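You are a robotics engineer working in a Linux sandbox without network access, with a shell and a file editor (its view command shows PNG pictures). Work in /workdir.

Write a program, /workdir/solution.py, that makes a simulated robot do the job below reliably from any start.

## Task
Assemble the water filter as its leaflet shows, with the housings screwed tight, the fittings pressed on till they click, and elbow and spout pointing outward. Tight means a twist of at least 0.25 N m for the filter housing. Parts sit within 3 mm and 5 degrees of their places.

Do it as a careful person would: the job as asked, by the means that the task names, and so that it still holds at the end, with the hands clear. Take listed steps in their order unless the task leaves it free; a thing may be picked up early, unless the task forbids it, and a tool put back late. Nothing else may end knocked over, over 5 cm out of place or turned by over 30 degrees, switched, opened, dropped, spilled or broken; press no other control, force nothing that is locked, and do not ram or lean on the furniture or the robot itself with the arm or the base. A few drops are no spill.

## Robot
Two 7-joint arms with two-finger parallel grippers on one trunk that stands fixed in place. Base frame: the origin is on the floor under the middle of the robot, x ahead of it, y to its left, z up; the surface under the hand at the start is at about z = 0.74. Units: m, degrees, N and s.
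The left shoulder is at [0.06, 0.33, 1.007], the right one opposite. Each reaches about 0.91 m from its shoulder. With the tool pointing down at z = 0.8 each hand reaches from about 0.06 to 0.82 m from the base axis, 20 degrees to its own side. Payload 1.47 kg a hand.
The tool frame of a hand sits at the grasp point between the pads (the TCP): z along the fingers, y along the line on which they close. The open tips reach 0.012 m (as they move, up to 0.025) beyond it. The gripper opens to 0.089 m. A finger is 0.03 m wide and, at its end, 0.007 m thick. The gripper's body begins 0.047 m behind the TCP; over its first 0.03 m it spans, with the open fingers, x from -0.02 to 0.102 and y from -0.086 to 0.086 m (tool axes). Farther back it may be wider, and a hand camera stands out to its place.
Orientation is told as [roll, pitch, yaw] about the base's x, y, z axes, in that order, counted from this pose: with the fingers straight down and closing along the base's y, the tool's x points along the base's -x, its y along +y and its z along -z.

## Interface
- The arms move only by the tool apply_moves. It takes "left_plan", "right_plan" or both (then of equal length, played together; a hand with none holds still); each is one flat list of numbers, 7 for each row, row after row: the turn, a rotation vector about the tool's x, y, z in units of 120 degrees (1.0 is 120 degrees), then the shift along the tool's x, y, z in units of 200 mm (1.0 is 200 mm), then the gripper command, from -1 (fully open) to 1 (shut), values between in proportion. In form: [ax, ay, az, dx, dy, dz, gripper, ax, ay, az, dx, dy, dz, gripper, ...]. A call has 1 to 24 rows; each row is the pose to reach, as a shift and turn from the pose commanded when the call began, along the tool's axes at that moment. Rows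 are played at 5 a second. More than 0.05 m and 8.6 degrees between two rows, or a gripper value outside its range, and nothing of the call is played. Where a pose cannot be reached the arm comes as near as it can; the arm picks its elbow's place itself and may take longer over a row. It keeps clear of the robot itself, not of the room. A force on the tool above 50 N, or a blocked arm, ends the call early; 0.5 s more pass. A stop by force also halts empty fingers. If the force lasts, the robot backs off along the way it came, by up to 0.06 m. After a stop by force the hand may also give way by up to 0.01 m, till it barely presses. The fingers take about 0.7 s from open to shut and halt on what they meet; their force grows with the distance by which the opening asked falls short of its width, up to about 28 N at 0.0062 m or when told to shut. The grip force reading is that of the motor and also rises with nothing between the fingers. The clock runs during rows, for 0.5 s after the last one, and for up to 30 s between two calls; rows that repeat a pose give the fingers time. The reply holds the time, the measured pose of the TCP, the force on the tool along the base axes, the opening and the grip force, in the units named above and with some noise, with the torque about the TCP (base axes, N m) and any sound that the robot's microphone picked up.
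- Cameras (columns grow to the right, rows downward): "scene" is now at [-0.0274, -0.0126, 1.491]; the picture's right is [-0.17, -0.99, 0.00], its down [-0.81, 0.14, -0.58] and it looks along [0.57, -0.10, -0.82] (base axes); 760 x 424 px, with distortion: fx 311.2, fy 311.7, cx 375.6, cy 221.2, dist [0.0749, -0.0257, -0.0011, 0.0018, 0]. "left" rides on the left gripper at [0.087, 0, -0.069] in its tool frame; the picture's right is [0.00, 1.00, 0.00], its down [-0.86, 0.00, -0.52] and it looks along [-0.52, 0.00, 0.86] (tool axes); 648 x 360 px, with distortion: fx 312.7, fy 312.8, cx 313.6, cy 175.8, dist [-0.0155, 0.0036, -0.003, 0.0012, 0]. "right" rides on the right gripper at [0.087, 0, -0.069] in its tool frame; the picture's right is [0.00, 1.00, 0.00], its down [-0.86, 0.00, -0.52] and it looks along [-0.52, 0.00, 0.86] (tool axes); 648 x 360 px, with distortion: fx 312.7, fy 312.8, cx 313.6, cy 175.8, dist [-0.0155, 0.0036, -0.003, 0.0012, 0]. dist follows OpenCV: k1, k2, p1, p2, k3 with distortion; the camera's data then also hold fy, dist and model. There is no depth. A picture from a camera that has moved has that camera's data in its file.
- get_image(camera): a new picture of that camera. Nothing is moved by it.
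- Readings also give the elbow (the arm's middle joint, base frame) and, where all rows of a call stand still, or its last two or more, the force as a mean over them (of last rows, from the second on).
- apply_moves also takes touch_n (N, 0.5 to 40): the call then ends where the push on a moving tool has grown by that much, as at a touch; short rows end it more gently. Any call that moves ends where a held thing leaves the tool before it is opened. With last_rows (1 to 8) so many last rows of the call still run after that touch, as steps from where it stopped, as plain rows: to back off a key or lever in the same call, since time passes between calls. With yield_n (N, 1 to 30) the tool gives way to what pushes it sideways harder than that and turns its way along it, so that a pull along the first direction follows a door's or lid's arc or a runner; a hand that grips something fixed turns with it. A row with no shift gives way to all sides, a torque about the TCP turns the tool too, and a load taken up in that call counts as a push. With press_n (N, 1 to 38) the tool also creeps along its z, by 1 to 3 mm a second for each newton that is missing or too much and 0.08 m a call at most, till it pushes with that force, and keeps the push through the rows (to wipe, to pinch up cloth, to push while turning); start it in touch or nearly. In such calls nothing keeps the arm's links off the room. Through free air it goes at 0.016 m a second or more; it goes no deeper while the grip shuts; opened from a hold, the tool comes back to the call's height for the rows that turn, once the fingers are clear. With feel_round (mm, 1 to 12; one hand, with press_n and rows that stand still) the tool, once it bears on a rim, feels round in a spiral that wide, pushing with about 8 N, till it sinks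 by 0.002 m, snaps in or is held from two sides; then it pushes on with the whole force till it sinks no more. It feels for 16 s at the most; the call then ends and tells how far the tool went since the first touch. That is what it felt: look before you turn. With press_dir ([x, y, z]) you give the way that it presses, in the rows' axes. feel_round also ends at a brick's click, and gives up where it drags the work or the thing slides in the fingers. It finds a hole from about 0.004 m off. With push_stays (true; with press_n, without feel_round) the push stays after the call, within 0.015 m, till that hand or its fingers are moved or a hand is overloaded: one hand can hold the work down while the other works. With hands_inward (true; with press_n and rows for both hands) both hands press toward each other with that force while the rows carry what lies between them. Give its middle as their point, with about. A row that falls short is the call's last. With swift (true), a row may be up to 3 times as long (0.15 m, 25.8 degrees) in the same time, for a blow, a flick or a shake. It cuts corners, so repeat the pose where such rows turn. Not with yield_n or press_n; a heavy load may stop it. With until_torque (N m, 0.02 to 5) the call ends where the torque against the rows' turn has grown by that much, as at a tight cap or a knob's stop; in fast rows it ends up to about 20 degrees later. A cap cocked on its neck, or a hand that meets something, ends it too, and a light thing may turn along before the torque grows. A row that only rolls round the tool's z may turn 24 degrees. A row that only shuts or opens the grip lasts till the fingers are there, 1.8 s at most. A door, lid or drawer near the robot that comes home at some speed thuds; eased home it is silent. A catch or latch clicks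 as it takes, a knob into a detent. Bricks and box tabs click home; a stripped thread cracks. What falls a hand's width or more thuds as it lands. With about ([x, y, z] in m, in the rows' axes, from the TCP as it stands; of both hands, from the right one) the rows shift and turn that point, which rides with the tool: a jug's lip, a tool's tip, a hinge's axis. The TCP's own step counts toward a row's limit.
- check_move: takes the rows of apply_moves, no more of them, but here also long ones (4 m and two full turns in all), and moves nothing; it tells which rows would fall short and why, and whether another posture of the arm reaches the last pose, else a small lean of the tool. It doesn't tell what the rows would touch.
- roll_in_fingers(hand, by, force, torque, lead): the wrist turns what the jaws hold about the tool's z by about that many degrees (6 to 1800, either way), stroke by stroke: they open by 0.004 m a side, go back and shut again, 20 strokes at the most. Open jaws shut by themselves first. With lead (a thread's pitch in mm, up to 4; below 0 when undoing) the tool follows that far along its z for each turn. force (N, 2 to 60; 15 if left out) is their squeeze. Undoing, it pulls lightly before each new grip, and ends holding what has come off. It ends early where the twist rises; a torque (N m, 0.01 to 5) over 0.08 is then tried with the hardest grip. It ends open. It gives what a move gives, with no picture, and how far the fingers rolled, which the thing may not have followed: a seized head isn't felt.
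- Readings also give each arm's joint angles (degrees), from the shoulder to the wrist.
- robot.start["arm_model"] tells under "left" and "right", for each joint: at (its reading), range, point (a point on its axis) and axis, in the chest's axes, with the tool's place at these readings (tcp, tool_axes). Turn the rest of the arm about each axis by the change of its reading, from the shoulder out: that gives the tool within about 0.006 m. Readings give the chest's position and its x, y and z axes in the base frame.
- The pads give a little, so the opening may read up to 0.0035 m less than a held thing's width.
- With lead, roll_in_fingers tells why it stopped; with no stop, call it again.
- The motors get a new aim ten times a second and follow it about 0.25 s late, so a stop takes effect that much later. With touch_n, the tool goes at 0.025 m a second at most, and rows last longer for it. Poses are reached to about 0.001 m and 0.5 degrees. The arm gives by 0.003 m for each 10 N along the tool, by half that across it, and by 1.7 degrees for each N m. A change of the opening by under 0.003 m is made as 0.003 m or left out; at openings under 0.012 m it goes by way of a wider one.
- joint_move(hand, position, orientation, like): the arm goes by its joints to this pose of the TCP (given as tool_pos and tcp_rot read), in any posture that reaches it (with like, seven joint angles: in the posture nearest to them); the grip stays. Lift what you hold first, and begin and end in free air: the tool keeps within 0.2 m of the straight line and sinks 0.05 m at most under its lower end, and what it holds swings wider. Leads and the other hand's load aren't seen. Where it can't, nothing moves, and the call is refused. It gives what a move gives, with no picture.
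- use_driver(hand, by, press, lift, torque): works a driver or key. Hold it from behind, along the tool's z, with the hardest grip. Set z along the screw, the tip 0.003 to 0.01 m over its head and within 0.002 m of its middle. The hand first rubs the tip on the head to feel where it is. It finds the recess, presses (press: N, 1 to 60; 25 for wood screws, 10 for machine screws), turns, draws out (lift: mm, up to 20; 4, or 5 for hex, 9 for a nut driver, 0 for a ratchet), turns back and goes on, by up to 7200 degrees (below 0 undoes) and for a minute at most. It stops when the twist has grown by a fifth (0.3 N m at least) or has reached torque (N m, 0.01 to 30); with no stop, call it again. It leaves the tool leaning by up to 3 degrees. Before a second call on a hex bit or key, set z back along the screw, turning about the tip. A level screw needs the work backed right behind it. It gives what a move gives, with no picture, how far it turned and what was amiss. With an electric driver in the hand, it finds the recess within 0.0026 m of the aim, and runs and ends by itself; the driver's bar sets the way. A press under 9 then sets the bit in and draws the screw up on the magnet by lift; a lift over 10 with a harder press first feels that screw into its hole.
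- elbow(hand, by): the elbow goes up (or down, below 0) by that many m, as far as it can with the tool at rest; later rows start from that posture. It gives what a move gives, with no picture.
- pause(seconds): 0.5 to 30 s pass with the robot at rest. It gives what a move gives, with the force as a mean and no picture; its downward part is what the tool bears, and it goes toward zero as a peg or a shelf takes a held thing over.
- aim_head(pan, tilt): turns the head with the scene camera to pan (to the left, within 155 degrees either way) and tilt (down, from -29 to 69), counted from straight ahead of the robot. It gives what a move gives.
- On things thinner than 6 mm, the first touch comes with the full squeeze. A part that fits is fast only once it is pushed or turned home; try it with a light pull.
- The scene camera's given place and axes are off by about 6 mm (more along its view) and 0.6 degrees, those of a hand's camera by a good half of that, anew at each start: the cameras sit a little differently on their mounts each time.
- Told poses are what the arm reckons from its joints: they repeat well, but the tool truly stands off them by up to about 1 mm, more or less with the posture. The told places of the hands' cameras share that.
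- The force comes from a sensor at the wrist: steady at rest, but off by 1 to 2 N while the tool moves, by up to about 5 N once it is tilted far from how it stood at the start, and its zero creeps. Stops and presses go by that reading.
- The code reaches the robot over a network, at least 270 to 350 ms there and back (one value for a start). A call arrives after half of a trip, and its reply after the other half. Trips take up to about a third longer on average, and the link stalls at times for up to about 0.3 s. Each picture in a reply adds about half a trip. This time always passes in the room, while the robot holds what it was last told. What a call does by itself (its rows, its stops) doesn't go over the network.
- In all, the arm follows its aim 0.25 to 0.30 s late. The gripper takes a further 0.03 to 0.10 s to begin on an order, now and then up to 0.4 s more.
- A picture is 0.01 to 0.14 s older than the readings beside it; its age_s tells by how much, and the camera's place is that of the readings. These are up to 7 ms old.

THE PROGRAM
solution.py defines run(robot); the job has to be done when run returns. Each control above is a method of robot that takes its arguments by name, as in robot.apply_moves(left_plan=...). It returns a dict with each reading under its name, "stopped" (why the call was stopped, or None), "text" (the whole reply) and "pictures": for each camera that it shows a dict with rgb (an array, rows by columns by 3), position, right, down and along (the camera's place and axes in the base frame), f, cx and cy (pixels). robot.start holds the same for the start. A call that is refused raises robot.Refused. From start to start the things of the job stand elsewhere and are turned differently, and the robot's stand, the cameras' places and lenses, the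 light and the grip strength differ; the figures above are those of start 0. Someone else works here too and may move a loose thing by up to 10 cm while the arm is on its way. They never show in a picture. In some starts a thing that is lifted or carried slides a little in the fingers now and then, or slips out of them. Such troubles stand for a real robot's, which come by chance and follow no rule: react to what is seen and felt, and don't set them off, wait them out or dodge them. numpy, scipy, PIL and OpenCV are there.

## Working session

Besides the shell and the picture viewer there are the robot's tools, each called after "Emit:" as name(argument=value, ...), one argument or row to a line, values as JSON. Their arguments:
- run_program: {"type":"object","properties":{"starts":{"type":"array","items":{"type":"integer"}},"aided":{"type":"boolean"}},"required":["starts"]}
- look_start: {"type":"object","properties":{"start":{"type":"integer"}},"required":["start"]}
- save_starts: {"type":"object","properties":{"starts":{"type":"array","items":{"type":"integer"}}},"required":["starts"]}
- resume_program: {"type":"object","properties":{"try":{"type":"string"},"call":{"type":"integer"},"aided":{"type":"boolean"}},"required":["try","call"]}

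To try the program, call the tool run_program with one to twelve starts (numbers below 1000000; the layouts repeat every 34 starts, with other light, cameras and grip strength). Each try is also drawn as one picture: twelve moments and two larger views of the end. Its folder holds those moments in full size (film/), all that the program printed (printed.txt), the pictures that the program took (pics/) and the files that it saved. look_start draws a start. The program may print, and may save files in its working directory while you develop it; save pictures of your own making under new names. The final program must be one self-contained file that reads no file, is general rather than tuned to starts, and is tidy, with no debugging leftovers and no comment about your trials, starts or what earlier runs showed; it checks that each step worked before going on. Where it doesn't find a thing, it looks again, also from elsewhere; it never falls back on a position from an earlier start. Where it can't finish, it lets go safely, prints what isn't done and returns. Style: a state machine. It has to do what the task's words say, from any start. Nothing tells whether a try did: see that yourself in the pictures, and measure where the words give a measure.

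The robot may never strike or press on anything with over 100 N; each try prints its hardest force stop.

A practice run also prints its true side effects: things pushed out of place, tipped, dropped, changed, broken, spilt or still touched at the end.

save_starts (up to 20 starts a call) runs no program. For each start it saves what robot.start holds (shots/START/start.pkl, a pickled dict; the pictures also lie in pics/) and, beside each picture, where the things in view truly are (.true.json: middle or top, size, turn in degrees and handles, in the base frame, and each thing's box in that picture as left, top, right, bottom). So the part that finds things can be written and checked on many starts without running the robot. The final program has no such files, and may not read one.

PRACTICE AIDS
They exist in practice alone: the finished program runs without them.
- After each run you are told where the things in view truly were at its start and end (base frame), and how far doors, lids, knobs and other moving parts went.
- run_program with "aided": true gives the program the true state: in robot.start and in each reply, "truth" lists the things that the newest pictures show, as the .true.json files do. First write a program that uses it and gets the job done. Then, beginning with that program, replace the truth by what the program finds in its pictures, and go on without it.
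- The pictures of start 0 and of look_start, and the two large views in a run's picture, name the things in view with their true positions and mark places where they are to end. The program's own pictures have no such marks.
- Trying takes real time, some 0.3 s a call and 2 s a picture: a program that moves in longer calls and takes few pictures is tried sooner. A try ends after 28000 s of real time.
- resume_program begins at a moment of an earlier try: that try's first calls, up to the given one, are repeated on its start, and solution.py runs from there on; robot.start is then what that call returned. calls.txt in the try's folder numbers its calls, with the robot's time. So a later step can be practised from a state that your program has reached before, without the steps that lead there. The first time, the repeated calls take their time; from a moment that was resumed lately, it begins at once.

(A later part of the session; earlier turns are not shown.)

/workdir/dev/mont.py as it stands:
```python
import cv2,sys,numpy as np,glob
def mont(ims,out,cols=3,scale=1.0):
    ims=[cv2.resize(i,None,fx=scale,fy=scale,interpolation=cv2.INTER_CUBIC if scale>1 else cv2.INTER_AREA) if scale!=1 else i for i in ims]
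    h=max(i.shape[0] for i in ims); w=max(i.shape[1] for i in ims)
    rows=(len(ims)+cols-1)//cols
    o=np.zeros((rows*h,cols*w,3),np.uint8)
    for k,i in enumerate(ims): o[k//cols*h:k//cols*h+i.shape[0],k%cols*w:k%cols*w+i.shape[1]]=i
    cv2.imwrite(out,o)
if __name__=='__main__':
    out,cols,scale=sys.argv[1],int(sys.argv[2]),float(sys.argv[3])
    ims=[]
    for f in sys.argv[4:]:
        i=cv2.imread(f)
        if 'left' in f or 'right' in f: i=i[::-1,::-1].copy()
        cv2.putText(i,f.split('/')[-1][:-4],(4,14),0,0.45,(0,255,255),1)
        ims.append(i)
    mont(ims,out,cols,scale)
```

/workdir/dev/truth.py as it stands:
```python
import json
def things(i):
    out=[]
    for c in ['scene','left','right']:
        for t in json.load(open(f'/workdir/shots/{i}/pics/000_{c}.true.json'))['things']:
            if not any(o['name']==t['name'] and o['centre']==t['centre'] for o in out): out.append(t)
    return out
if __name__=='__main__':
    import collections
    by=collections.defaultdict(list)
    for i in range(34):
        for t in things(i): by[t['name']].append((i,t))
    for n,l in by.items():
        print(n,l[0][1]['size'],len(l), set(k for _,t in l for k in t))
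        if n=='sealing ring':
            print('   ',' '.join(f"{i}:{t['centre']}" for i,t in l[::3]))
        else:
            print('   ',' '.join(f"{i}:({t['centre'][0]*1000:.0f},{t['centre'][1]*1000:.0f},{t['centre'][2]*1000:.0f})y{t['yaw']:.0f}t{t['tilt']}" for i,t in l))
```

```bash
cd /workdir; d=$(ls -d runs/* | tail -1); head -14 $d/printed.txt; python3 dev/mont.py view/a.png 3 0.9 $(ls $d/pics/*.png | tail -n +4)
```

```text
grip0.068: t14.8 [470.2, 218.0, 950.1] F [-0.1, 0.4, 0.1] Tz 0.0 w 68.1 g 0.0 
grip0.048: t19.0 [469.8, 218.2, 774.6] F [-0.2, 0.1, 0.3] Tz -0.01 w 48.3 g 0.8 
lift: t20.5 [469.8, 218.2, 778.8] F [0.2, 0.3, 0.2] Tz -0.01 w 48.8 g 1.6 
lift: t22.9 [469.9, 218.0, 804.7] F [-0.0, 0.2, -0.3] Tz -0.02 w 48.1 g 0.1 
   truth [([0.47, 0.392, 0.758], -90.0, 0), ([0.47, 0.305, 0.758], -90.0, 0), ([0.47, 0.218, 0.758], -90.0, 0)]
grip0.068: t25.2 [469.9, 218.0, 804.6] F [0.0, 0.1, -0.4] Tz -0.01 w 68.1 g 0.1 
grip0.04: t28.4 [469.5, 218.2, 774.7] F [-0.0, 0.1, 0.0] Tz 0.0 w 39.1 g 1.2 
lift: t29.9 [470.4, 218.2, 778.7] F [-0.1, 0.1, -0.1] Tz 0.0 w 39.6 g 1.8 
lift: t32.3 [470.1, 218.3, 804.2] F [0.1, 0.2, -0.3] Tz 0.0 w 38.4 g 0.0 
   truth [([0.47, 0.392, 0.758], -90.0, 0), ([0.47, 0.305, 0.758], -90.0, 0), ([0.47, 0.218, 0.758], -90.0, 0)]
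down: t36.0 [447.1, 304.5, 782.0] F [0.4, 0.0, 0.1] Tz -0.01 w 21.6 g 0.0 
grip0.0: t37.9 [446.9, 304.6, 782.0] F [0.1, -0.2, 0.1] Tz -0.01 w 9.2 g 28.4 
lift: t40.2 [446.9, 305.1, 842.3] F [-0.1, -0.0, -0.1] Tz -0.01 w 9.2 g 27.8 
   truth [([0.47, 0.392, 0.758], -90.0, 0), ([0.47, 0.305, 0.819], -91.0, 1), ([0.47, 0.218, 0.758], -90.0, 0)]
```

View /workdir/view/a.png

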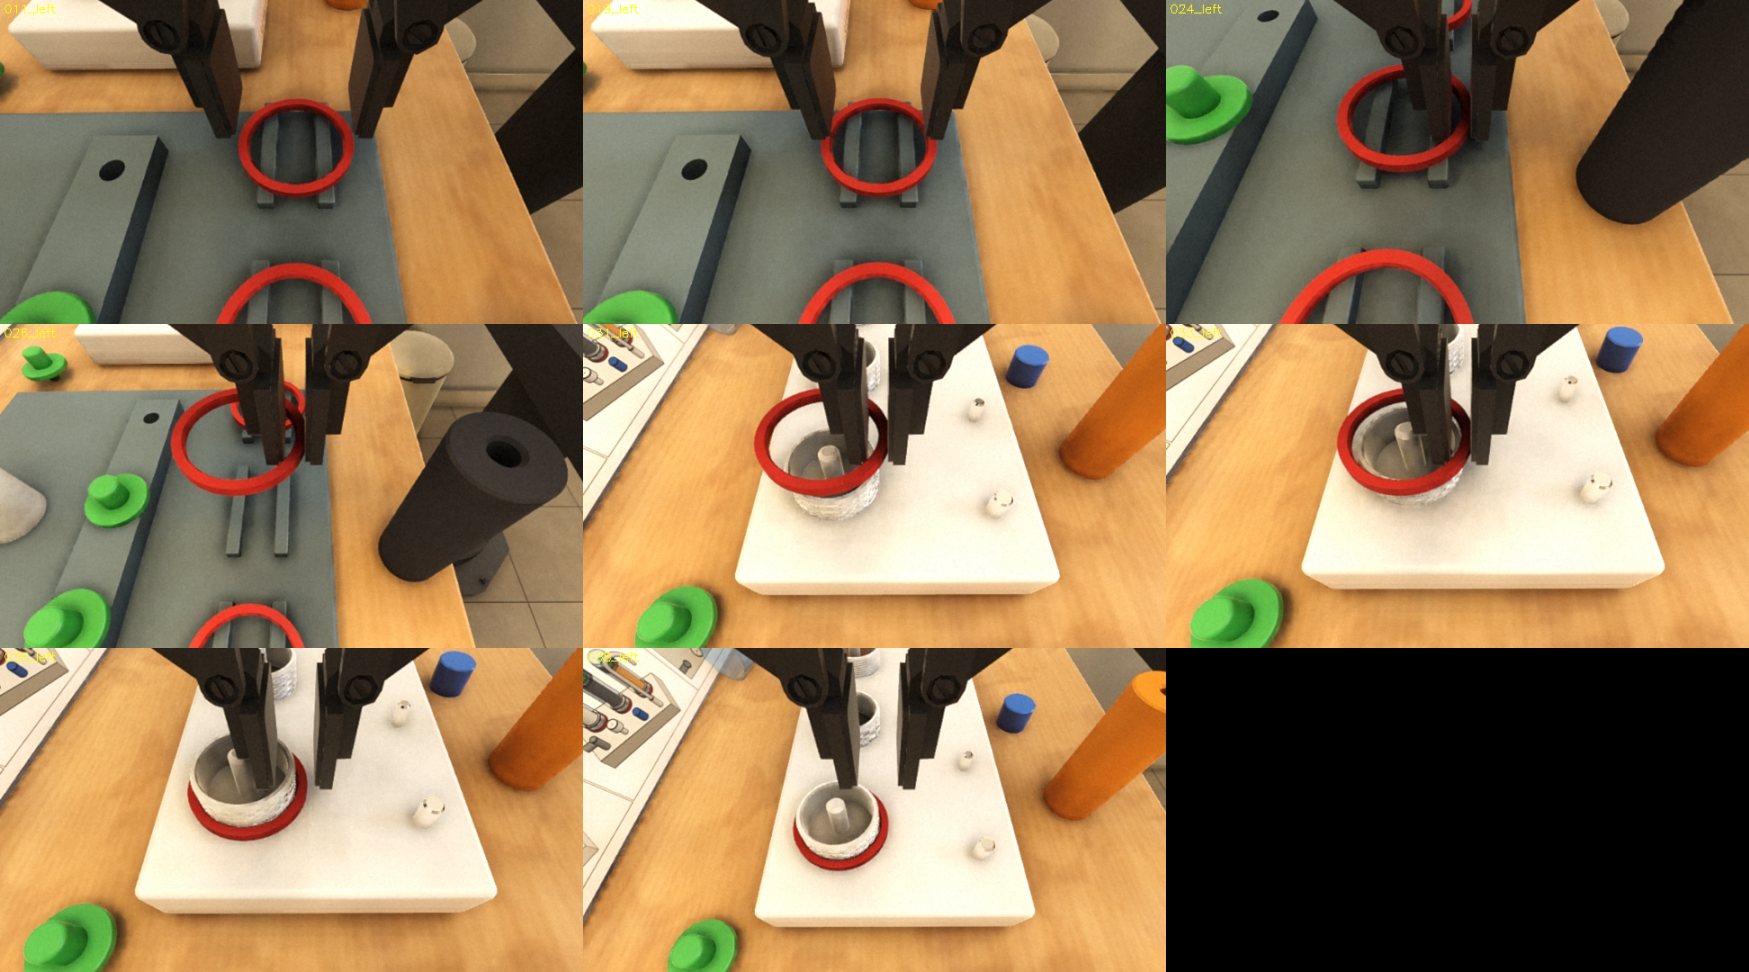

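```bash
cd /workdir && ls dev runs && cat dev/lib0.py dev/lib1.py dev/kin.py dev/lib2.py dev/mk.sh
```

```text
dev:
ba.py
ba2.py
cam.py
dump.py
e1.py
e2.py
e3.py
e4.py
e5.py
e6.py
eng0.py
kin.py
lib0.py
lib1.py
lib2.py
m1.py
m2.py
m3.py
m4.py
mk.sh
mont.py
sheet.py
truth.py
vs.pkl
vs0.pkl

runs:
002_start1
004_start0
005_start0
006_start31
007_start31
008_start31
008_start65
009_start65
import numpy as np, cv2, pickle, time
from scipy.spatial.transform import Rotation as Rot
R0=np.diag([-1.,1.,-1.])
def rpy(r,p,y): return Rot.from_euler('xyz',[r,p,y],degrees=True).as_matrix()@R0
def to_rpy(R): return Rot.from_matrix(R@R0).as_euler('xyz',degrees=True)
class Arm:
    def __init__(s,robot,side):
        s.robot=robot; s.side=side; s.g=-1.; s.take(robot.start); s.sync()
    def take(s,r):
        s.r=r; s.pm=np.array(r[s.side+'_tool_pos']); s.Rm=rpy(*r[s.side+'_tcp_rot'])
        s.F=np.array(r[s.side+'_contact_force']); s.T=np.array(r[s.side+'_wrist_torque']); s.w=r[s.side+'_grip_width']; s.q=np.array(r[s.side+'_joint angles'])
    def sync(s): s.p=s.pm.copy(); s.R=s.Rm.copy()
    def go(s,p=None,R=None,g=None,step=0.04,astep=8,hold=0,**kw):
        p=s.p if p is None else np.array(p,float); R=s.R if R is None else R
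        if g is not None: s.g=g
        rv=Rot.from_matrix(s.R.T@R).as_rotvec(); d=p-s.p
        n=max(1,int(np.ceil(np.linalg.norm(d)/step)),int(np.ceil(np.degrees(np.linalg.norm(rv))/astep)))
        poses=[(s.p+d*k/n,s.R@Rot.from_rotvec(rv*k/n).as_matrix()) for k in range(1,n+1)]
        poses+=[poses[-1]]*hold
        while poses:
            ch,poses=poses[:24],poses[24:]
            rows=[]
            for pp,RR in ch:
                rows+=list(np.degrees(Rot.from_matrix(s.R.T@RR).as_rotvec())/120)+list(s.R.T@(pp-s.p)/0.2)+[s.g]
            r=s.robot.apply_moves(**{s.side+'_plan':[float(x) for x in rows]},**kw)
            s.take(r); s.p,s.R=ch[-1]
            if r['stopped']: s.sync(); break
        return r
    def w2g(s,w): return 1-2*w/0.089
    def pic(s):
        return s.robot.get_image(camera=s.side)['pictures'][s.side]
CAMP=np.array([0.087,0,-0.069]); CAMA=np.array([-0.517,0,0.856])
def look_pose(target,dist,az,el):
    """camera looks at target from azimuth az (direction of view), el degrees from vertical"""
    R=rpy(0,-(el-31.13),az)
    c=np.array(target)-dist*(R@CAMA)
    return c-R@CAMP,R
class Log:
    """wraps the robot, keeps every reply for offline study"""
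    def __init__(s,robot): s.robot=robot; s.start=robot.start; s.Refused=robot.Refused; s.log=[('start',{},robot.start)]
    def __getattr__(s,n):
        f=getattr(s.robot,n)
        def g(**kw):
            r=f(**kw); s.log.append((n,kw,r)); return r
        return g
    def save(s): pickle.dump(s.log,open('log.pkl','wb'))
import numpy as np
from scipy.spatial.transform import Rotation as Rot
class Kin:
    def __init__(s,start,side):
        m=start['arm_model'][side]
        s.at=np.radians(m['at']); s.lim=np.radians(m['range'])
        c=np.array(start['chest position'])
        s.pt=np.array(m['point'])+c; s.ax=np.array(m['axis']); s.ax/=np.linalg.norm(s.ax,axis=1)[:,None]
        s.tcp=np.array(m['tcp'])+c; s.R=np.array(m['tool_axes']).T
    def fk(s,q):
        q=np.atleast_2d(q); n=len(q); R=np.tile(np.eye(3),(n,1,1)); t=np.zeros((n,3)); P=[];A=[]
        for j in range(7):
            P.append(R@s.pt[j]+t); A.append(R@s.ax[j])
            Rj=Rot.from_rotvec(np.outer(q[:,j]-s.at[j],s.ax[j])).as_matrix()
            t=t+np.einsum('nij,nj->ni',R,s.pt[j]-Rj@s.pt[j]); R=R@Rj
        return R@s.tcp+t,R@s.R,np.stack(P,1),np.stack(A,1)
    def ik(s,p,R,q0,it=60):
        q=np.array(q0,float)[None].copy()
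        for i in range(it):
            pp,RR,P,A=s.fk(q)
            e=np.r_[p-pp[0],Rot.from_matrix(R@RR[0].T).as_rotvec()*0.3]
            J=np.vstack([np.cross(A[0],pp[0]-P[0]).T,A[0].T*0.3])
            Jp=J.T@np.linalg.inv(J@J.T+1e-4*np.eye(6))
            z=np.zeros(7); z[2]=-q[0,2]*0.3*(i<it-10)
            dq=Jp@e+(np.eye(7)-Jp@J)@z
            q[0]+=dq*min(1,0.4/np.abs(dq).max()); q[0]=np.clip(q[0],s.lim[:,0]+.02,s.lim[:,1]-.02)
        return q[0],np.linalg.norm(e)
def best_ik(k,p,R):
    best=None
    for q1 in (0.,):
      for q7 in (-2.5,-1.,0.5,2.):
        side=np.sign(k.pt[0,1]); az=np.arctan2(p[1]-k.pt[0,1],p[0]-k.pt[0,0])
        q,e=k.ik(p,R,[-side*az,0,0,1.8,0,1.3,q7])
        c=e*1000+abs(q[2])+0.3*abs(q[4])+5*max(0,abs(q[6])-2.9)
        if best is None or c<best[0]: best=(c,q,e)
    return best[1],best[2]
def jm(A,p,R,verbose=True):
    q,e=best_ik(A.k,np.array(p,float),R); t0=A.r['time_s']; t=time.time()
    try: r=A.robot.joint_move(hand=A.side,position=[float(x) for x in p],orientation=[float(x) for x in to_rpy(R)],like=[float(x) for x in np.degrees(q)])
    except A.robot.Refused as ex:
        print('REFUSED',ex,np.round(p,3),to_rpy(R).round(),np.degrees(q).round(),e); return None
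    A.take(r); A.p=np.array(p,float); A.R=R
    if verbose: print(A.side,'jm err',((A.pm-p)*1000).round(1),np.degrees(Rot.from_matrix(A.Rm@R.T).as_rotvec()).round(2),'q',np.degrees(q).round(),'dq',(A.q-np.degrees(q)).round(),'t',r['time_s'],round(time.time()-t,1),r['stopped'])
    return r
def arms(robot):
    out=[]
    for s in ('left','right'):
        A=Arm(robot,s); A.k=Kin(robot.start,s); out.append(A)
    return out
def ext(w): return 0.012+0.055*np.cos(np.arcsin((w/2-0.009)/0.055))-0.04204
def show(A,tag,r=None):
    r=r or A.r; s=A.side
    extra=[l for l in r['text'].split('\n') if not l.startswith(('left_','right_','chest','head','time','left joints','right joints','stops so'))]
    print(f"{tag}: t{r['time_s']} p",(A.pm*1000).round(1).tolist(),'e',((A.pm-A.p)*1000).round(1).tolist(),'r',r[s+'_tcp_rot'],'F',r.get(s+'_mean force',A.F.tolist()),'T',A.T.tolist(),'w',round(A.w*1000,1),'g',r[s+'_grasp_force'],extra or '')
def grip(A,w,hold=1):
    A.go(g=float(np.clip(A.w2g(w),-1,1)),hold=hold); show(A,f'grip{w}')
def truth(A,name):
    r=A.robot.get_image(camera=A.side); print('   truth',[(t['centre'],t['yaw'],t['tilt']) for t in r['truth'] if name in t['name']])
def show(A,tag,r=None):
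    r=r or A.r; s=A.side
    extra=[l[:110] for l in r['text'].split('\n') if not l.startswith(('left_','right_','chest','head','time','left joints','right joints','stops so'))]
    print(f"{tag}: t{r['time_s']}",(A.pm*1000).round(1).tolist(),'F',np.round(r.get(s+'_mean force',A.F),1).tolist(),'Tz',A.T[2],'w',round(A.w*1000,1),'g',r[s+'_grasp_force'],extra or '')
def truth(A,name):
    r=A.robot.get_image(camera=A.side); print('   truth',[(t['centre'],t['yaw'],t['tilt']) for t in r['truth'] if name in t['name']])
def run(robot):
    robot=Log(robot); L,Rr=arms(robot); t0=time.time()
    try: body(robot,L,Rr)
    finally: robot.save(); print(time.time()-t0)
cd /workdir/dev; cat lib0.py lib1.py kin.py lib2.py "$@" > ../solution.py
```

```bash
cd /workdir && cat dev/e6.py dev/e5.py && python3 dev/truth.py | head -150
```

```text
def body(robot,L,Rr):
    jm(Rr,[0.36,-0.38,1.1],rpy(0,0,0),0)
    D=rpy(0,0,-90)
    jm(L,[0.47,0.218,0.95],D,0)
    for dz,w in ((0.753,0.048),(0.753,0.040)):
        z=dz+ext(0.056)
        grip(L,0.068,3); L.go([0.47,0.218,z],hold=1)
        grip(L,w,2)
        for h in (0.004,0.03): L.go([0.47,0.218,z+h],step=0.005,hold=2); show(L,'lift')
        truth(L,'ring')
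        if L.r['left_grasp_force']>0.5: L.go([0.47,0.218,z],step=0.01,hold=1); grip(L,0.068); L.go([0.47,0.218,z+0.03])
    # wall grip on the middle ring
    z=0.757+ext(0.01)
    L.go([0.47-0.0232,0.305,0.82],g=L.w2g(0.022),hold=2); L.go([0.47-0.0232,0.305,z],hold=1); show(L,'down')
    grip(L,0.0,3); L.pic()
    L.go(L.p+[0,0,0.06],step=0.02,hold=2); show(L,'lift'); truth(L,'ring')
    L.go([0.47-0.0232,0.305,0.93]); L.go([0.602-0.0232,0.092,0.93]); L.go([0.602-0.0232,0.092,0.835],hold=2); truth(L,'ring')
    L.go([0.602-0.0232,0.092,0.81],touch_n=3); show(L,'touch'); truth(L,'ring')
    L.sync(); grip(L,0.016,3); truth(L,'ring'); L.go(L.p+[0,0,0.04]); truth(L,'ring')
def run(robot):
    robot=Log(robot); L,Rr=arms(robot); t0=time.time()
    try: body(robot,L,Rr)
    finally: robot.save(); print(time.time()-t0)
def body(robot,L,Rr):
    D=rpy(0,0,-90)
    jm(L,[0.47,0.218,0.95],D,0)
    for dz,w in ((0.755,0.052),(0.752,0.052),(0.752,0.046)):
        z=dz+ext(0.056)
        L.go([0.47,0.218,z],g=L.w2g(0.066),hold=1)
        grip(L,w,2)
        for h in (0.004,0.012,0.03): L.go([0.47,0.218,z+h],step=0.005,hold=2); show(L,'lift')
        truth(L,'ring')
        L.go([0.47,0.218,z],step=0.01,hold=1); grip(L,0.066)
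    L.go([0.42,0.3,1.0])
    D=rpy(0,0,0)
    A=Rr; jm(A,[0.65,-0.295,1.02],D,0); z=0.748+0.096+ext(0.056); A.go([0.65,-0.295,z],hold=1)
    for w in (0.049,0.0):
        grip(A,w,3)
        for h in (0.004,0.012,0.03): A.go([0.65,-0.295,z+h],step=0.005,hold=2); show(A,'lift')
        truth(A,'hous')
        A.go([0.65,-0.295,z],step=0.01,hold=1); grip(A,0.07)
    grip(A,0,3); A.go([0.65,-0.295,z+0.15]); show(A,'fast'); A.go([0.55,-0.2,z+0.15]); show(A,'carry'); truth(A,'hous')
filter base [0.28, 0.15, 0.062] 34 {'box', 'centre', 'foot_top_z', 'yaw', 'size', 'name', 'tilt'}
    0:(512,-115,771)y22t0 1:(613,-49,771)y97t0 2:(672,4,771)y-2t0 3:(485,34,771)y172t0 4:(637,22,771)y-90t0 5:(506,-186,771)y-91t0 6:(628,9,771)y-90t0 7:(526,-25,771)y177t0 8:(573,11,771)y-84t0 9:(608,6,771)y-83t0 10:(531,-6,771)y-178t0 11:(426,-122,771)y-180t0 12:(636,-36,771)y-1t0 13:(562,5,771)y125t0 14:(580,121,771)y-176t0 15:(499,-119,771)y-91t0 16:(660,2,771)y-98t0 17:(610,40,771)y-1t0 18:(484,5,771)y-100t0 19:(645,24,771)y-87t0 20:(668,21,771)y98t0 21:(566,16,771)y-91t0 22:(520,5,771)y-90t0 23:(473,-35,771)y0t0 24:(555,-104,771)y-91t0 25:(605,20,771)y-80t0 26:(531,7,771)y54t0 27:(610,50,771)y-100t0 28:(643,-36,771)y-88t0 29:(589,17,771)y-87t0 30:(569,53,771)y-74t0 31:(570,5,771)y-90t0 32:(548,-72,771)y-148t0 33:(652,12,771)y-90t0
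sealing ring [0.056, 0.056, 0.005] 102 {'box', 'centre', 'foot_top_z', 'yaw', 'size', 'name', 'tilt'}
    0:[0.42, 0.292, 0.758] 1:[0.47, 0.342, 0.758] 2:[0.62, 0.392, 0.758] 3:[0.42, 0.392, 0.758] 4:[0.52, 0.392, 0.758] 5:[0.42, 0.192, 0.758] 6:[0.518, 0.377, 0.758] 7:[0.47, 0.342, 0.758] 8:[0.52, 0.392, 0.758] 9:[0.519, 0.4, 0.758] 10:[0.47, 0.342, 0.758] 11:[0.37, 0.242, 0.758] 12:[0.521, 0.396, 0.758] 13:[0.513, 0.386, 0.758] 14:[0.52, 0.442, 0.758] 15:[0.412, 0.296, 0.758] 16:[0.513, 0.388, 0.758] 17:[0.586, 0.43, 0.758] 18:[0.42, 0.392, 0.758] 19:[0.506, 0.417, 0.758] 20:[0.57, 0.392, 0.758] 21:[0.47, 0.392, 0.758] 22:[0.434, 0.383, 0.758] 23:[0.424, 0.38, 0.758] 24:[0.42, 0.292, 0.758] 25:[0.57, 0.392, 0.758] 26:[0.47, 0.392, 0.758] 27:[0.52, 0.442, 0.758] 28:[0.52, 0.342, 0.758] 29:[0.47, 0.392, 0.758] 30:[0.52, 0.442, 0.758] 31:[0.47, 0.392, 0.758] 32:[0.47, 0.292, 0.758] 33:[0.52, 0.392, 0.758]
sediment cartridge [0.036, 0.038, 0.1] 34 {'box', 'centre', 'foot_top_z', 'yaw', 'size', 'name', 'tilt'}
    0:(619,226,798)y162t0 1:(663,262,798)y-78t0 2:(795,305,798)y-90t0 3:(577,291,798)y-123t0 4:(675,286,798)y-126t0 5:(618,119,798)y115t0 6:(709,339,798)y178t0 7:(605,196,798)y176t0 8:(696,352,798)y151t0 9:(652,306,798)y-172t0 10:(655,241,798)y43t0 11:(568,152,798)y-36t0 12:(691,299,798)y-93t0 13:(664,274,798)y-52t0 14:(661,353,798)y-13t0 15:(552,197,798)y18t0 16:(693,261,798)y71t0 17:(742,357,798)y68t0 18:(567,305,798)y-13t0 19:(675,304,798)y-23t0 20:(745,305,798)y-90t0 21:(645,305,798)y-90t0 22:(576,288,798)y-5t0 23:(596,240,798)y113t0 24:(567,207,798)y167t0 25:(755,354,798)y137t0 26:(645,305,798)y-90t0 27:(695,355,798)y-90t0 28:(665,318,798)y94t0 29:(667,279,798)y-169t0 30:(686,417,798)y-115t0 31:(630,308,798)y67t0 32:(661,187,798)y-1t0 33:(717,238,798)y88t0
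cartridge plug [0.036, 0.036, 0.03] 102 {'box', 'centre', 'foot_top_z', 'yaw', 'size', 'name', 'tilt'}
    0:(505,275,765)y-90t0 0:(534,133,762)y118t40 0:(591,49,755)y-43t0 1:(555,325,765)y-90t0 1:(555,255,765)y-90t0 1:(681,143,763)y-38t0 2:(705,375,765)y-90t0 2:(705,305,765)y-90t0 2:(695,440,755)y-156t0 3:(536,368,762)y144t40 3:(505,305,765)y-90t0 3:(662,205,755)y-54t0 4:(574,380,762)y98t40 4:(688,370,763)y-8t0 4:(524,466,755)y104t0 5:(505,175,765)y-90t0 5:(561,81,763)y-88t0 5:(633,258,755)y142t0 6:(575,360,762)y156t40 6:(615,304,765)y-81t0 6:(743,-5,755)y166t0 7:(668,220,763)y-76t0 7:(589,252,763)y-100t0 7:(716,76,755)y40t0 8:(636,330,762)y65t40 8:(672,247,763)y-34t0 8:(630,456,755)y138t0 9:(697,370,763)y-61t0 9:(690,238,763)y-104t0 9:(428,125,755)y4t0 10:(555,325,765)y-90t0 10:(586,252,762)y-129t40 10:(683,121,755)y-119t0 11:(455,225,765)y-90t0 11:(455,155,765)y-90t0 11:(609,270,755)y162t0 12:(605,374,765)y-93t0 12:(601,305,765)y-93t0 12:(437,-30,755)y-99t0 13:(598,370,765)y-90t0 13:(677,361,763)y95t0 13:(750,400,756)y96t56 14:(707,418,763)y-122t0 14:(640,290,762)y82t40 14:(738,-21,755)y91t0 15:(465,195,762)y157t40 15:(611,267,763)y91t0 15:(337,165,755)y-140t0 16:(598,371,765)y-90t0 16:(597,301,765)y-90t0 16:(669,434,756)y-75t52 17:(671,415,765)y-88t0 17:(707,292,762)y166t40 17:(528,160,755)y168t0 18:(505,375,765)y-90t0 18:(505,305,765)y-90t0 18:(401,463,755)y31t0 19:(676,371,763)y-159t0 19:(616,278,762)y-5t40 19:(451,36,755)y118t0 20:(655,375,765)y-90t0 20:(655,305,765)y-90t0 20:(536,87,755)y-156t0 21:(555,375,765)y-90t0 21:(555,305,765)y-90t0 21:(659,232,763)y94t0 22:(604,368,763)y-175t0 22:(523,300,765)y-88t0 22:(376,259,755)y-167t0 23:(580,336,763)y68t0 23:(531,255,762)y-134t40 23:(392,76,755)y5t0 24:(587,146,763)y19t0 24:(590,274,763)y64t0 24:(376,28,755)y-34t0 25:(655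,375,765)y-90t0 25:(734,239,763)y-84t0 25:(471,77,755)y105t0 26:(593,362,763)y5t0 26:(655,361,763)y-52t0 26:(583,438,755)y-1t0 27:(605,425,765)y-90t0 27:(714,419,763)y-82t0 27:(554,526,755)y168t0 28:(605,325,765)y-90t0 28:(671,256,763)y80t0 28:(775,334,755)y53t0 29:(589,365,763)y-167t0 29:(524,286,762)y-79t40 29:(581,456,755)y-159t0 30:(576,381,762)y20t40 30:(675,288,763)y96t0 30:(744,84,755)y36t0 31:(555,375,765)y-90t0 31:(555,305,765)y-90t0 31:(677,160,755)y176t0 32:(555,275,765)y-90t0 32:(555,205,765)y-90t0 32:(390,112,755)y132t0 33:(653,362,763)y-118t0 33:(643,292,762)y124t40 33:(510,-100,755)y96t0
carbon cartridge [0.036, 0.038, 0.1] 34 {'box', 'centre', 'foot_top_z', 'yaw', 'size', 'name', 'tilt'}
    0:(457,407,790)y21t0 1:(383,224,790)y-171t0 2:(748,218,798)y167t0 3:(384,496,790)y-44t0 4:(799,165,787)y115t46 5:(406,285,790)y120t0 6:(444,8,790)y112t0 7:(652,140,798)y-102t0 8:(745,52,790)y-22t0 9:(474,61,790)y167t0 10:(511,416,790)y79t0 11:(285,49,790)y92t0 12:(804,420,790)y57t0 13:(456,485,790)y-59t0 14:(492,549,790)y-169t0 15:(358,-53,790)y-77t0 16:(520,46,790)y-146t0 17:(660,557,790)y-90t0 18:(334,125,790)y46t0 19:(464,139,790)y-130t0 20:(481,279,790)y152t0 21:(413,111,790)y23t0 22:(652,51,790)y104t0 23:(328,315,790)y-172t0 24:(402,378,790)y-23t0 25:(790,131,758)y-164t90 26:(620,215,798)y-72t0 27:(643,542,790)y-110t0 28:(679,466,790)y-100t0 29:(406,113,790)y-51t0 30:(416,235,790)y109t0 31:(377,330,790)y46t0 32:(593,389,758)y1t90 33:(605,193,798)y-40t0
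resin cartridge [0.036, 0.038, 0.1] 34 {'box', 'centre', 'foot_top_z', 'yaw', 'size', 'name', 'tilt'}
    0:(342,102,790)y-43t0 1:(762,328,790)y176t0 2:(577,139,790)y42t0 3:(340,256,790)y-5t0 4:(444,427,790)y159t0 5:(564,18,798)y94t0 6:(750,210,798)y-86t0 7:(767,338,790)y44t0 8:(808,411,790)y-25t0 9:(571,489,758)y-179t90 10:(451,458,790)y175t0 11:(634,81,781)y-77t58 12:(718,399,798)y149t0 13:(744,89,790)y173t0 14:(445,475,790)y45t0 15:(618,41,790)y-21t0 16:(813,404,758)y-86t90 17:(890,504,790)y-73t0 18:(639,72,790)y34t0 19:(768,152,790)y75t0 20:(764,490,758)y-176t90 21:(542,500,758)y-179t90 22:(470,502,790)y-143t0 23:(686,460,790)y134t0 24:(495,402,790)y-58t0 25:(687,540,790)y-64t0 26:(408,468,790)y125t0 27:(702,275,798)y-5t0 28:(454,213,790)y121t0 29:(715,197,790)y93t0 30:(431,452,790)y-14t0 31:(428,49,790)y2t0 32:(506,412,790)y-163t0 33:(766,464,790)y168t0
filter housing [0.056, 0.056, 0.124] 102 {'box', 'centre', 'foot_top_z', 'yaw', 'size', 'name', 'tilt'}
    0:(622,-308,776)y0t90 0:(524,-341,776)y-31t90 0:(534,-544,773)y-90t95 1:(748,-622,768)y113t90 1:(641,-347,776)y-143t90 1:(545,-510,772)y-91t94 2:(846,-194,775)y0t89 2:(726,-232,776)y90t90 2:(612,-466,768)y-17t90 3:(316,-374,770)y180t97 3:(593,-286,776)y-2t90 3:(466,-120,772)y106t86 4:(592,-201,776)y-56t90 4:(694,-284,810)y-95t0 4:(651,-467,768)y-96t90 5:(642,-659,768)y49t90 5:(610,-496,810)y-92t0 5:(631,-233,768)y-114t90 6:(760,-376,774)y0t84 6:(619,-245,776)y87t90 6:(599,-561,768)y128t90 7:(485,-506,772)y-100t94 7:(655,-347,810)y-90t0 7:(626,-431,775)y-79t90 8:(590,-431,773)y-92t95 8:(710,-288,810)y-91t0 8:(788,-390,773)y-2t86 9:(554,-425,774)y-97t84 9:(645,-228,776)y-156t90 9:(658,-444,768)y-107t90 10:(464,-125,768)y-7t90 10:(649,-400,776)y-57t90 10:(556,-514,768)y-25t90 11:(480,-272,772)y90t94 11:(527,-385,776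)y-46t90 11:(360,-365,810)y-105t0 12:(652,-185,776)y162t90 12:(553,-317,776)y-152t90 12:(685,-446,773)y-92t95 13:(615,-458,772)y-93t86 13:(704,-282,776)y-1t90 13:(491,-458,768)y-16t90 14:(412,-54,768)y82t90 14:(674,-294,776)y110t90 14:(769,-101,768)y15t90 15:(369,-243,768)y62t90 15:(590,-427,776)y-143t90 15:(541,-545,772)y-89t94 16:(456,-153,768)y-180t90 16:(679,-337,776)y-62t90 16:(550,-456,772)y-88t86 17:(710,-430,768)y-94t90 17:(732,-250,776)y93t90 17:(779,-62,768)y96t90 18:(629,-194,775)y61t90 18:(600,-295,810)y-90t0 18:(507,-563,768)y55t90 19:(698,-214,775)y12t90 19:(634,-284,776)y-9t90 19:(628,-588,768)y84t90 20:(551,-433,774)y-90t84 20:(726,-300,776)y45t90 20:(633,-156,768)y89t90 21:(441,-391,775)y-123t90 21:(561,-237,776)y-12t90 21:(666,-441,772)y-91t94 22:(347,-152,772)y107t86 22:(577,-308,776)y4t90 22:(678,-407,768)y38t90 23:(680,-397,768)y88t90 23:(583,-349,776)y-88t90 23:(458,-469,768)y162t90 24:(387,-147,768)y-107t90 24:(596,-406,776)y47t90 24:(335,-479,768)y-145t90 25:(608,-186,775)y100t90 25:(732,-294,810)y-90t0 25:(567,-577,768)y15t90 26:(650,-208,810)y-90t0 26:(639,-319,776)y-130t90 26:(748,-396,772)y0t94 27:(608,-430,768)y-124t90 27:(739,-250,775)y-14t90 27:(683,-371,775)y-87t90 28:(481,-191,773)y90t95 28:(682,-370,776)y-130t90 28:(592,-246,776)y91t90 29:(436,0,768)y-117t90 29:(476,-343,776)y147t90 29:(632,-191,775)y121t90 30:(604,-437,768)y-128t90 30:(666,-283,776)y169t90 30:(725,-426,772)y-88t94 31:(547,-455,772)y-90t94 31:(650,-295,810)y-90t0 31:(719,-168,772)y-17t86 32:(676,-307,775)y0t89 32:(543,-328,776)y-53t90 32:(518,-564,768)y-114t90 33:(486,-429,768)y-53t90 33:(688,-306,776)y-64t90 33:(706,-442,772)y-93t94
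inlet elbow [0.044, 0.02, 0.032] 34 {'box', 'centre', 'foot_top_z', 'yaw', 'size', 'name', 'tilt'}
    0:(338,-341,749)y3t90 1:(450,-462,756)y-11t90 2:(838,-123,749)y172t90 3:(583,-457,749)y-49t90 4:(815,-412,749)y167t90 5:(386,-160,749)y-134t90 6:(463,-188,751)y74t68 7:(393,-148,749)y-157t90 8:(435,-135,749)y99t90 9:(431,-420,749)y126t90 10:(415,-508,749)y34t90 11:(466,-620,749)y-123t90 12:(525,144,749)y-152t90 13:(753,22,749)y-110t90 14:(490,-449,749)y144t90 15:(329,-118,749)y-132t90 16:(661,-190,757)y17t90 17:(491,-261,749)y97t90 18:(628,-17,749)y105t90 19:(491,-182,757)y150t90 20:(820,-24,749)y-125t90 21:(526,-471,749)y94t90 22:(373,57,749)y168t90 23:(336,-431,749)y102t90 24:(346,-541,749)y-3t90 25:(829,-470,749)y128t90 26:(520,-477,749)y2t90 27:(760,-13,749)y-97t90 28:(674,-548,749)y14t90 29:(458,-148,749)y146t90 30:(725,-342,757)y154t90 31:(642,-411,755)y30t90 32:(544,-615,749)y-59t90 33:(486,98,749)y-73t90
pressure gauge [0.034, 0.034, 0.034] 34 {'box', 'centre', 'foot_top_z', 'yaw', 'size', 'name', 'tilt'}
    0:(547,-414,765)y29t0 1:(486,-323,765)y46t0 2:(643,-286,765)y-108t0 3:(438,-347,765)y-30t0 4:(504,-243,765)y78t0 5:(426,-522,765)y-145t0 6:(696,-229,765)y87t0 7:(456,-305,765)y85t0 8:(620,-227,765)y-19t0 9:(555,-247,765)y-3t0 10:(529,-280,765)y91t0 11:(521,-468,765)y-105t0 12:(548,-234,765)y90t0 13:(518,-342,765)y94t0 14:(584,-194,765)y-74t0 15:(530,-353,765)y13t0 16:(534,-256,765)y-152t0 17:(596,-220,765)y66t0 18:(407,-312,765)y-173t0 19:(562,-232,765)y129t0 20:(568,-350,765)y-40t0 21:(478,-262,765)y51t0 22:(476,-250,765)y61t0 23:(484,-258,765)y-121t0 24:(486,-336,765)y104t0 25:(589,-329,765)y-80t0 26:(457,-264,765)y92t0 27:(618,-194,765)y80t0 28:(538,-324,765)y127t0 29:(513,-240,765)y21t0 30:(531,-253,765)y95t0 31:(465,-295,765)y-90t0 32:(663,-390,765)y26t0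 33:(600,-209,765)y-59t0
flow knob [0.028, 0.028, 0.024] 34 {'box', 'centre', 'foot_top_z', 'yaw', 'size', 'name', 'tilt'}
    0:(451,-475,760)y-90t0 1:(421,-107,752)y36t0 2:(551,-294,752)y147t0 3:(398,-132,752)y-130t0 4:(504,-91,752)y-158t0 5:(357,-408,752)y-131t0 6:(439,-270,752)y-85t0 7:(434,-177,752)y-43t0 8:(687,-200,760)y-37t0 9:(434,-192,752)y-99t0 10:(655,-129,752)y-63t0 11:(291,-417,752)y0t0 12:(455,-162,752)y-51t0 13:(436,-267,752)y112t0 14:(462,-116,752)y-93t0 15:(332,-404,752)y-75t0 16:(457,53,752)y-47t0 17:(595,-83,752)y-13t0 18:(375,-467,752)y-79t0 19:(493,-377,760)y-84t0 20:(485,-326,752)y74t0 21:(359,-279,752)y-47t0 22:(559,-454,754)y-167t90 23:(340,-242,752)y-75t0 24:(552,-298,760)y-6t0 25:(681,-221,760)y122t0 26:(590,-204,760)y-148t0 27:(445,-134,752)y-44t0 28:(785,-205,752)y-91t0 29:(461,-498,752)y61t0 30:(760,-74,752)y25t0 31:(452,-42,752)y-151t0 32:(760,-543,752)y159t0 33:(577,-369,760)y-126t0
```

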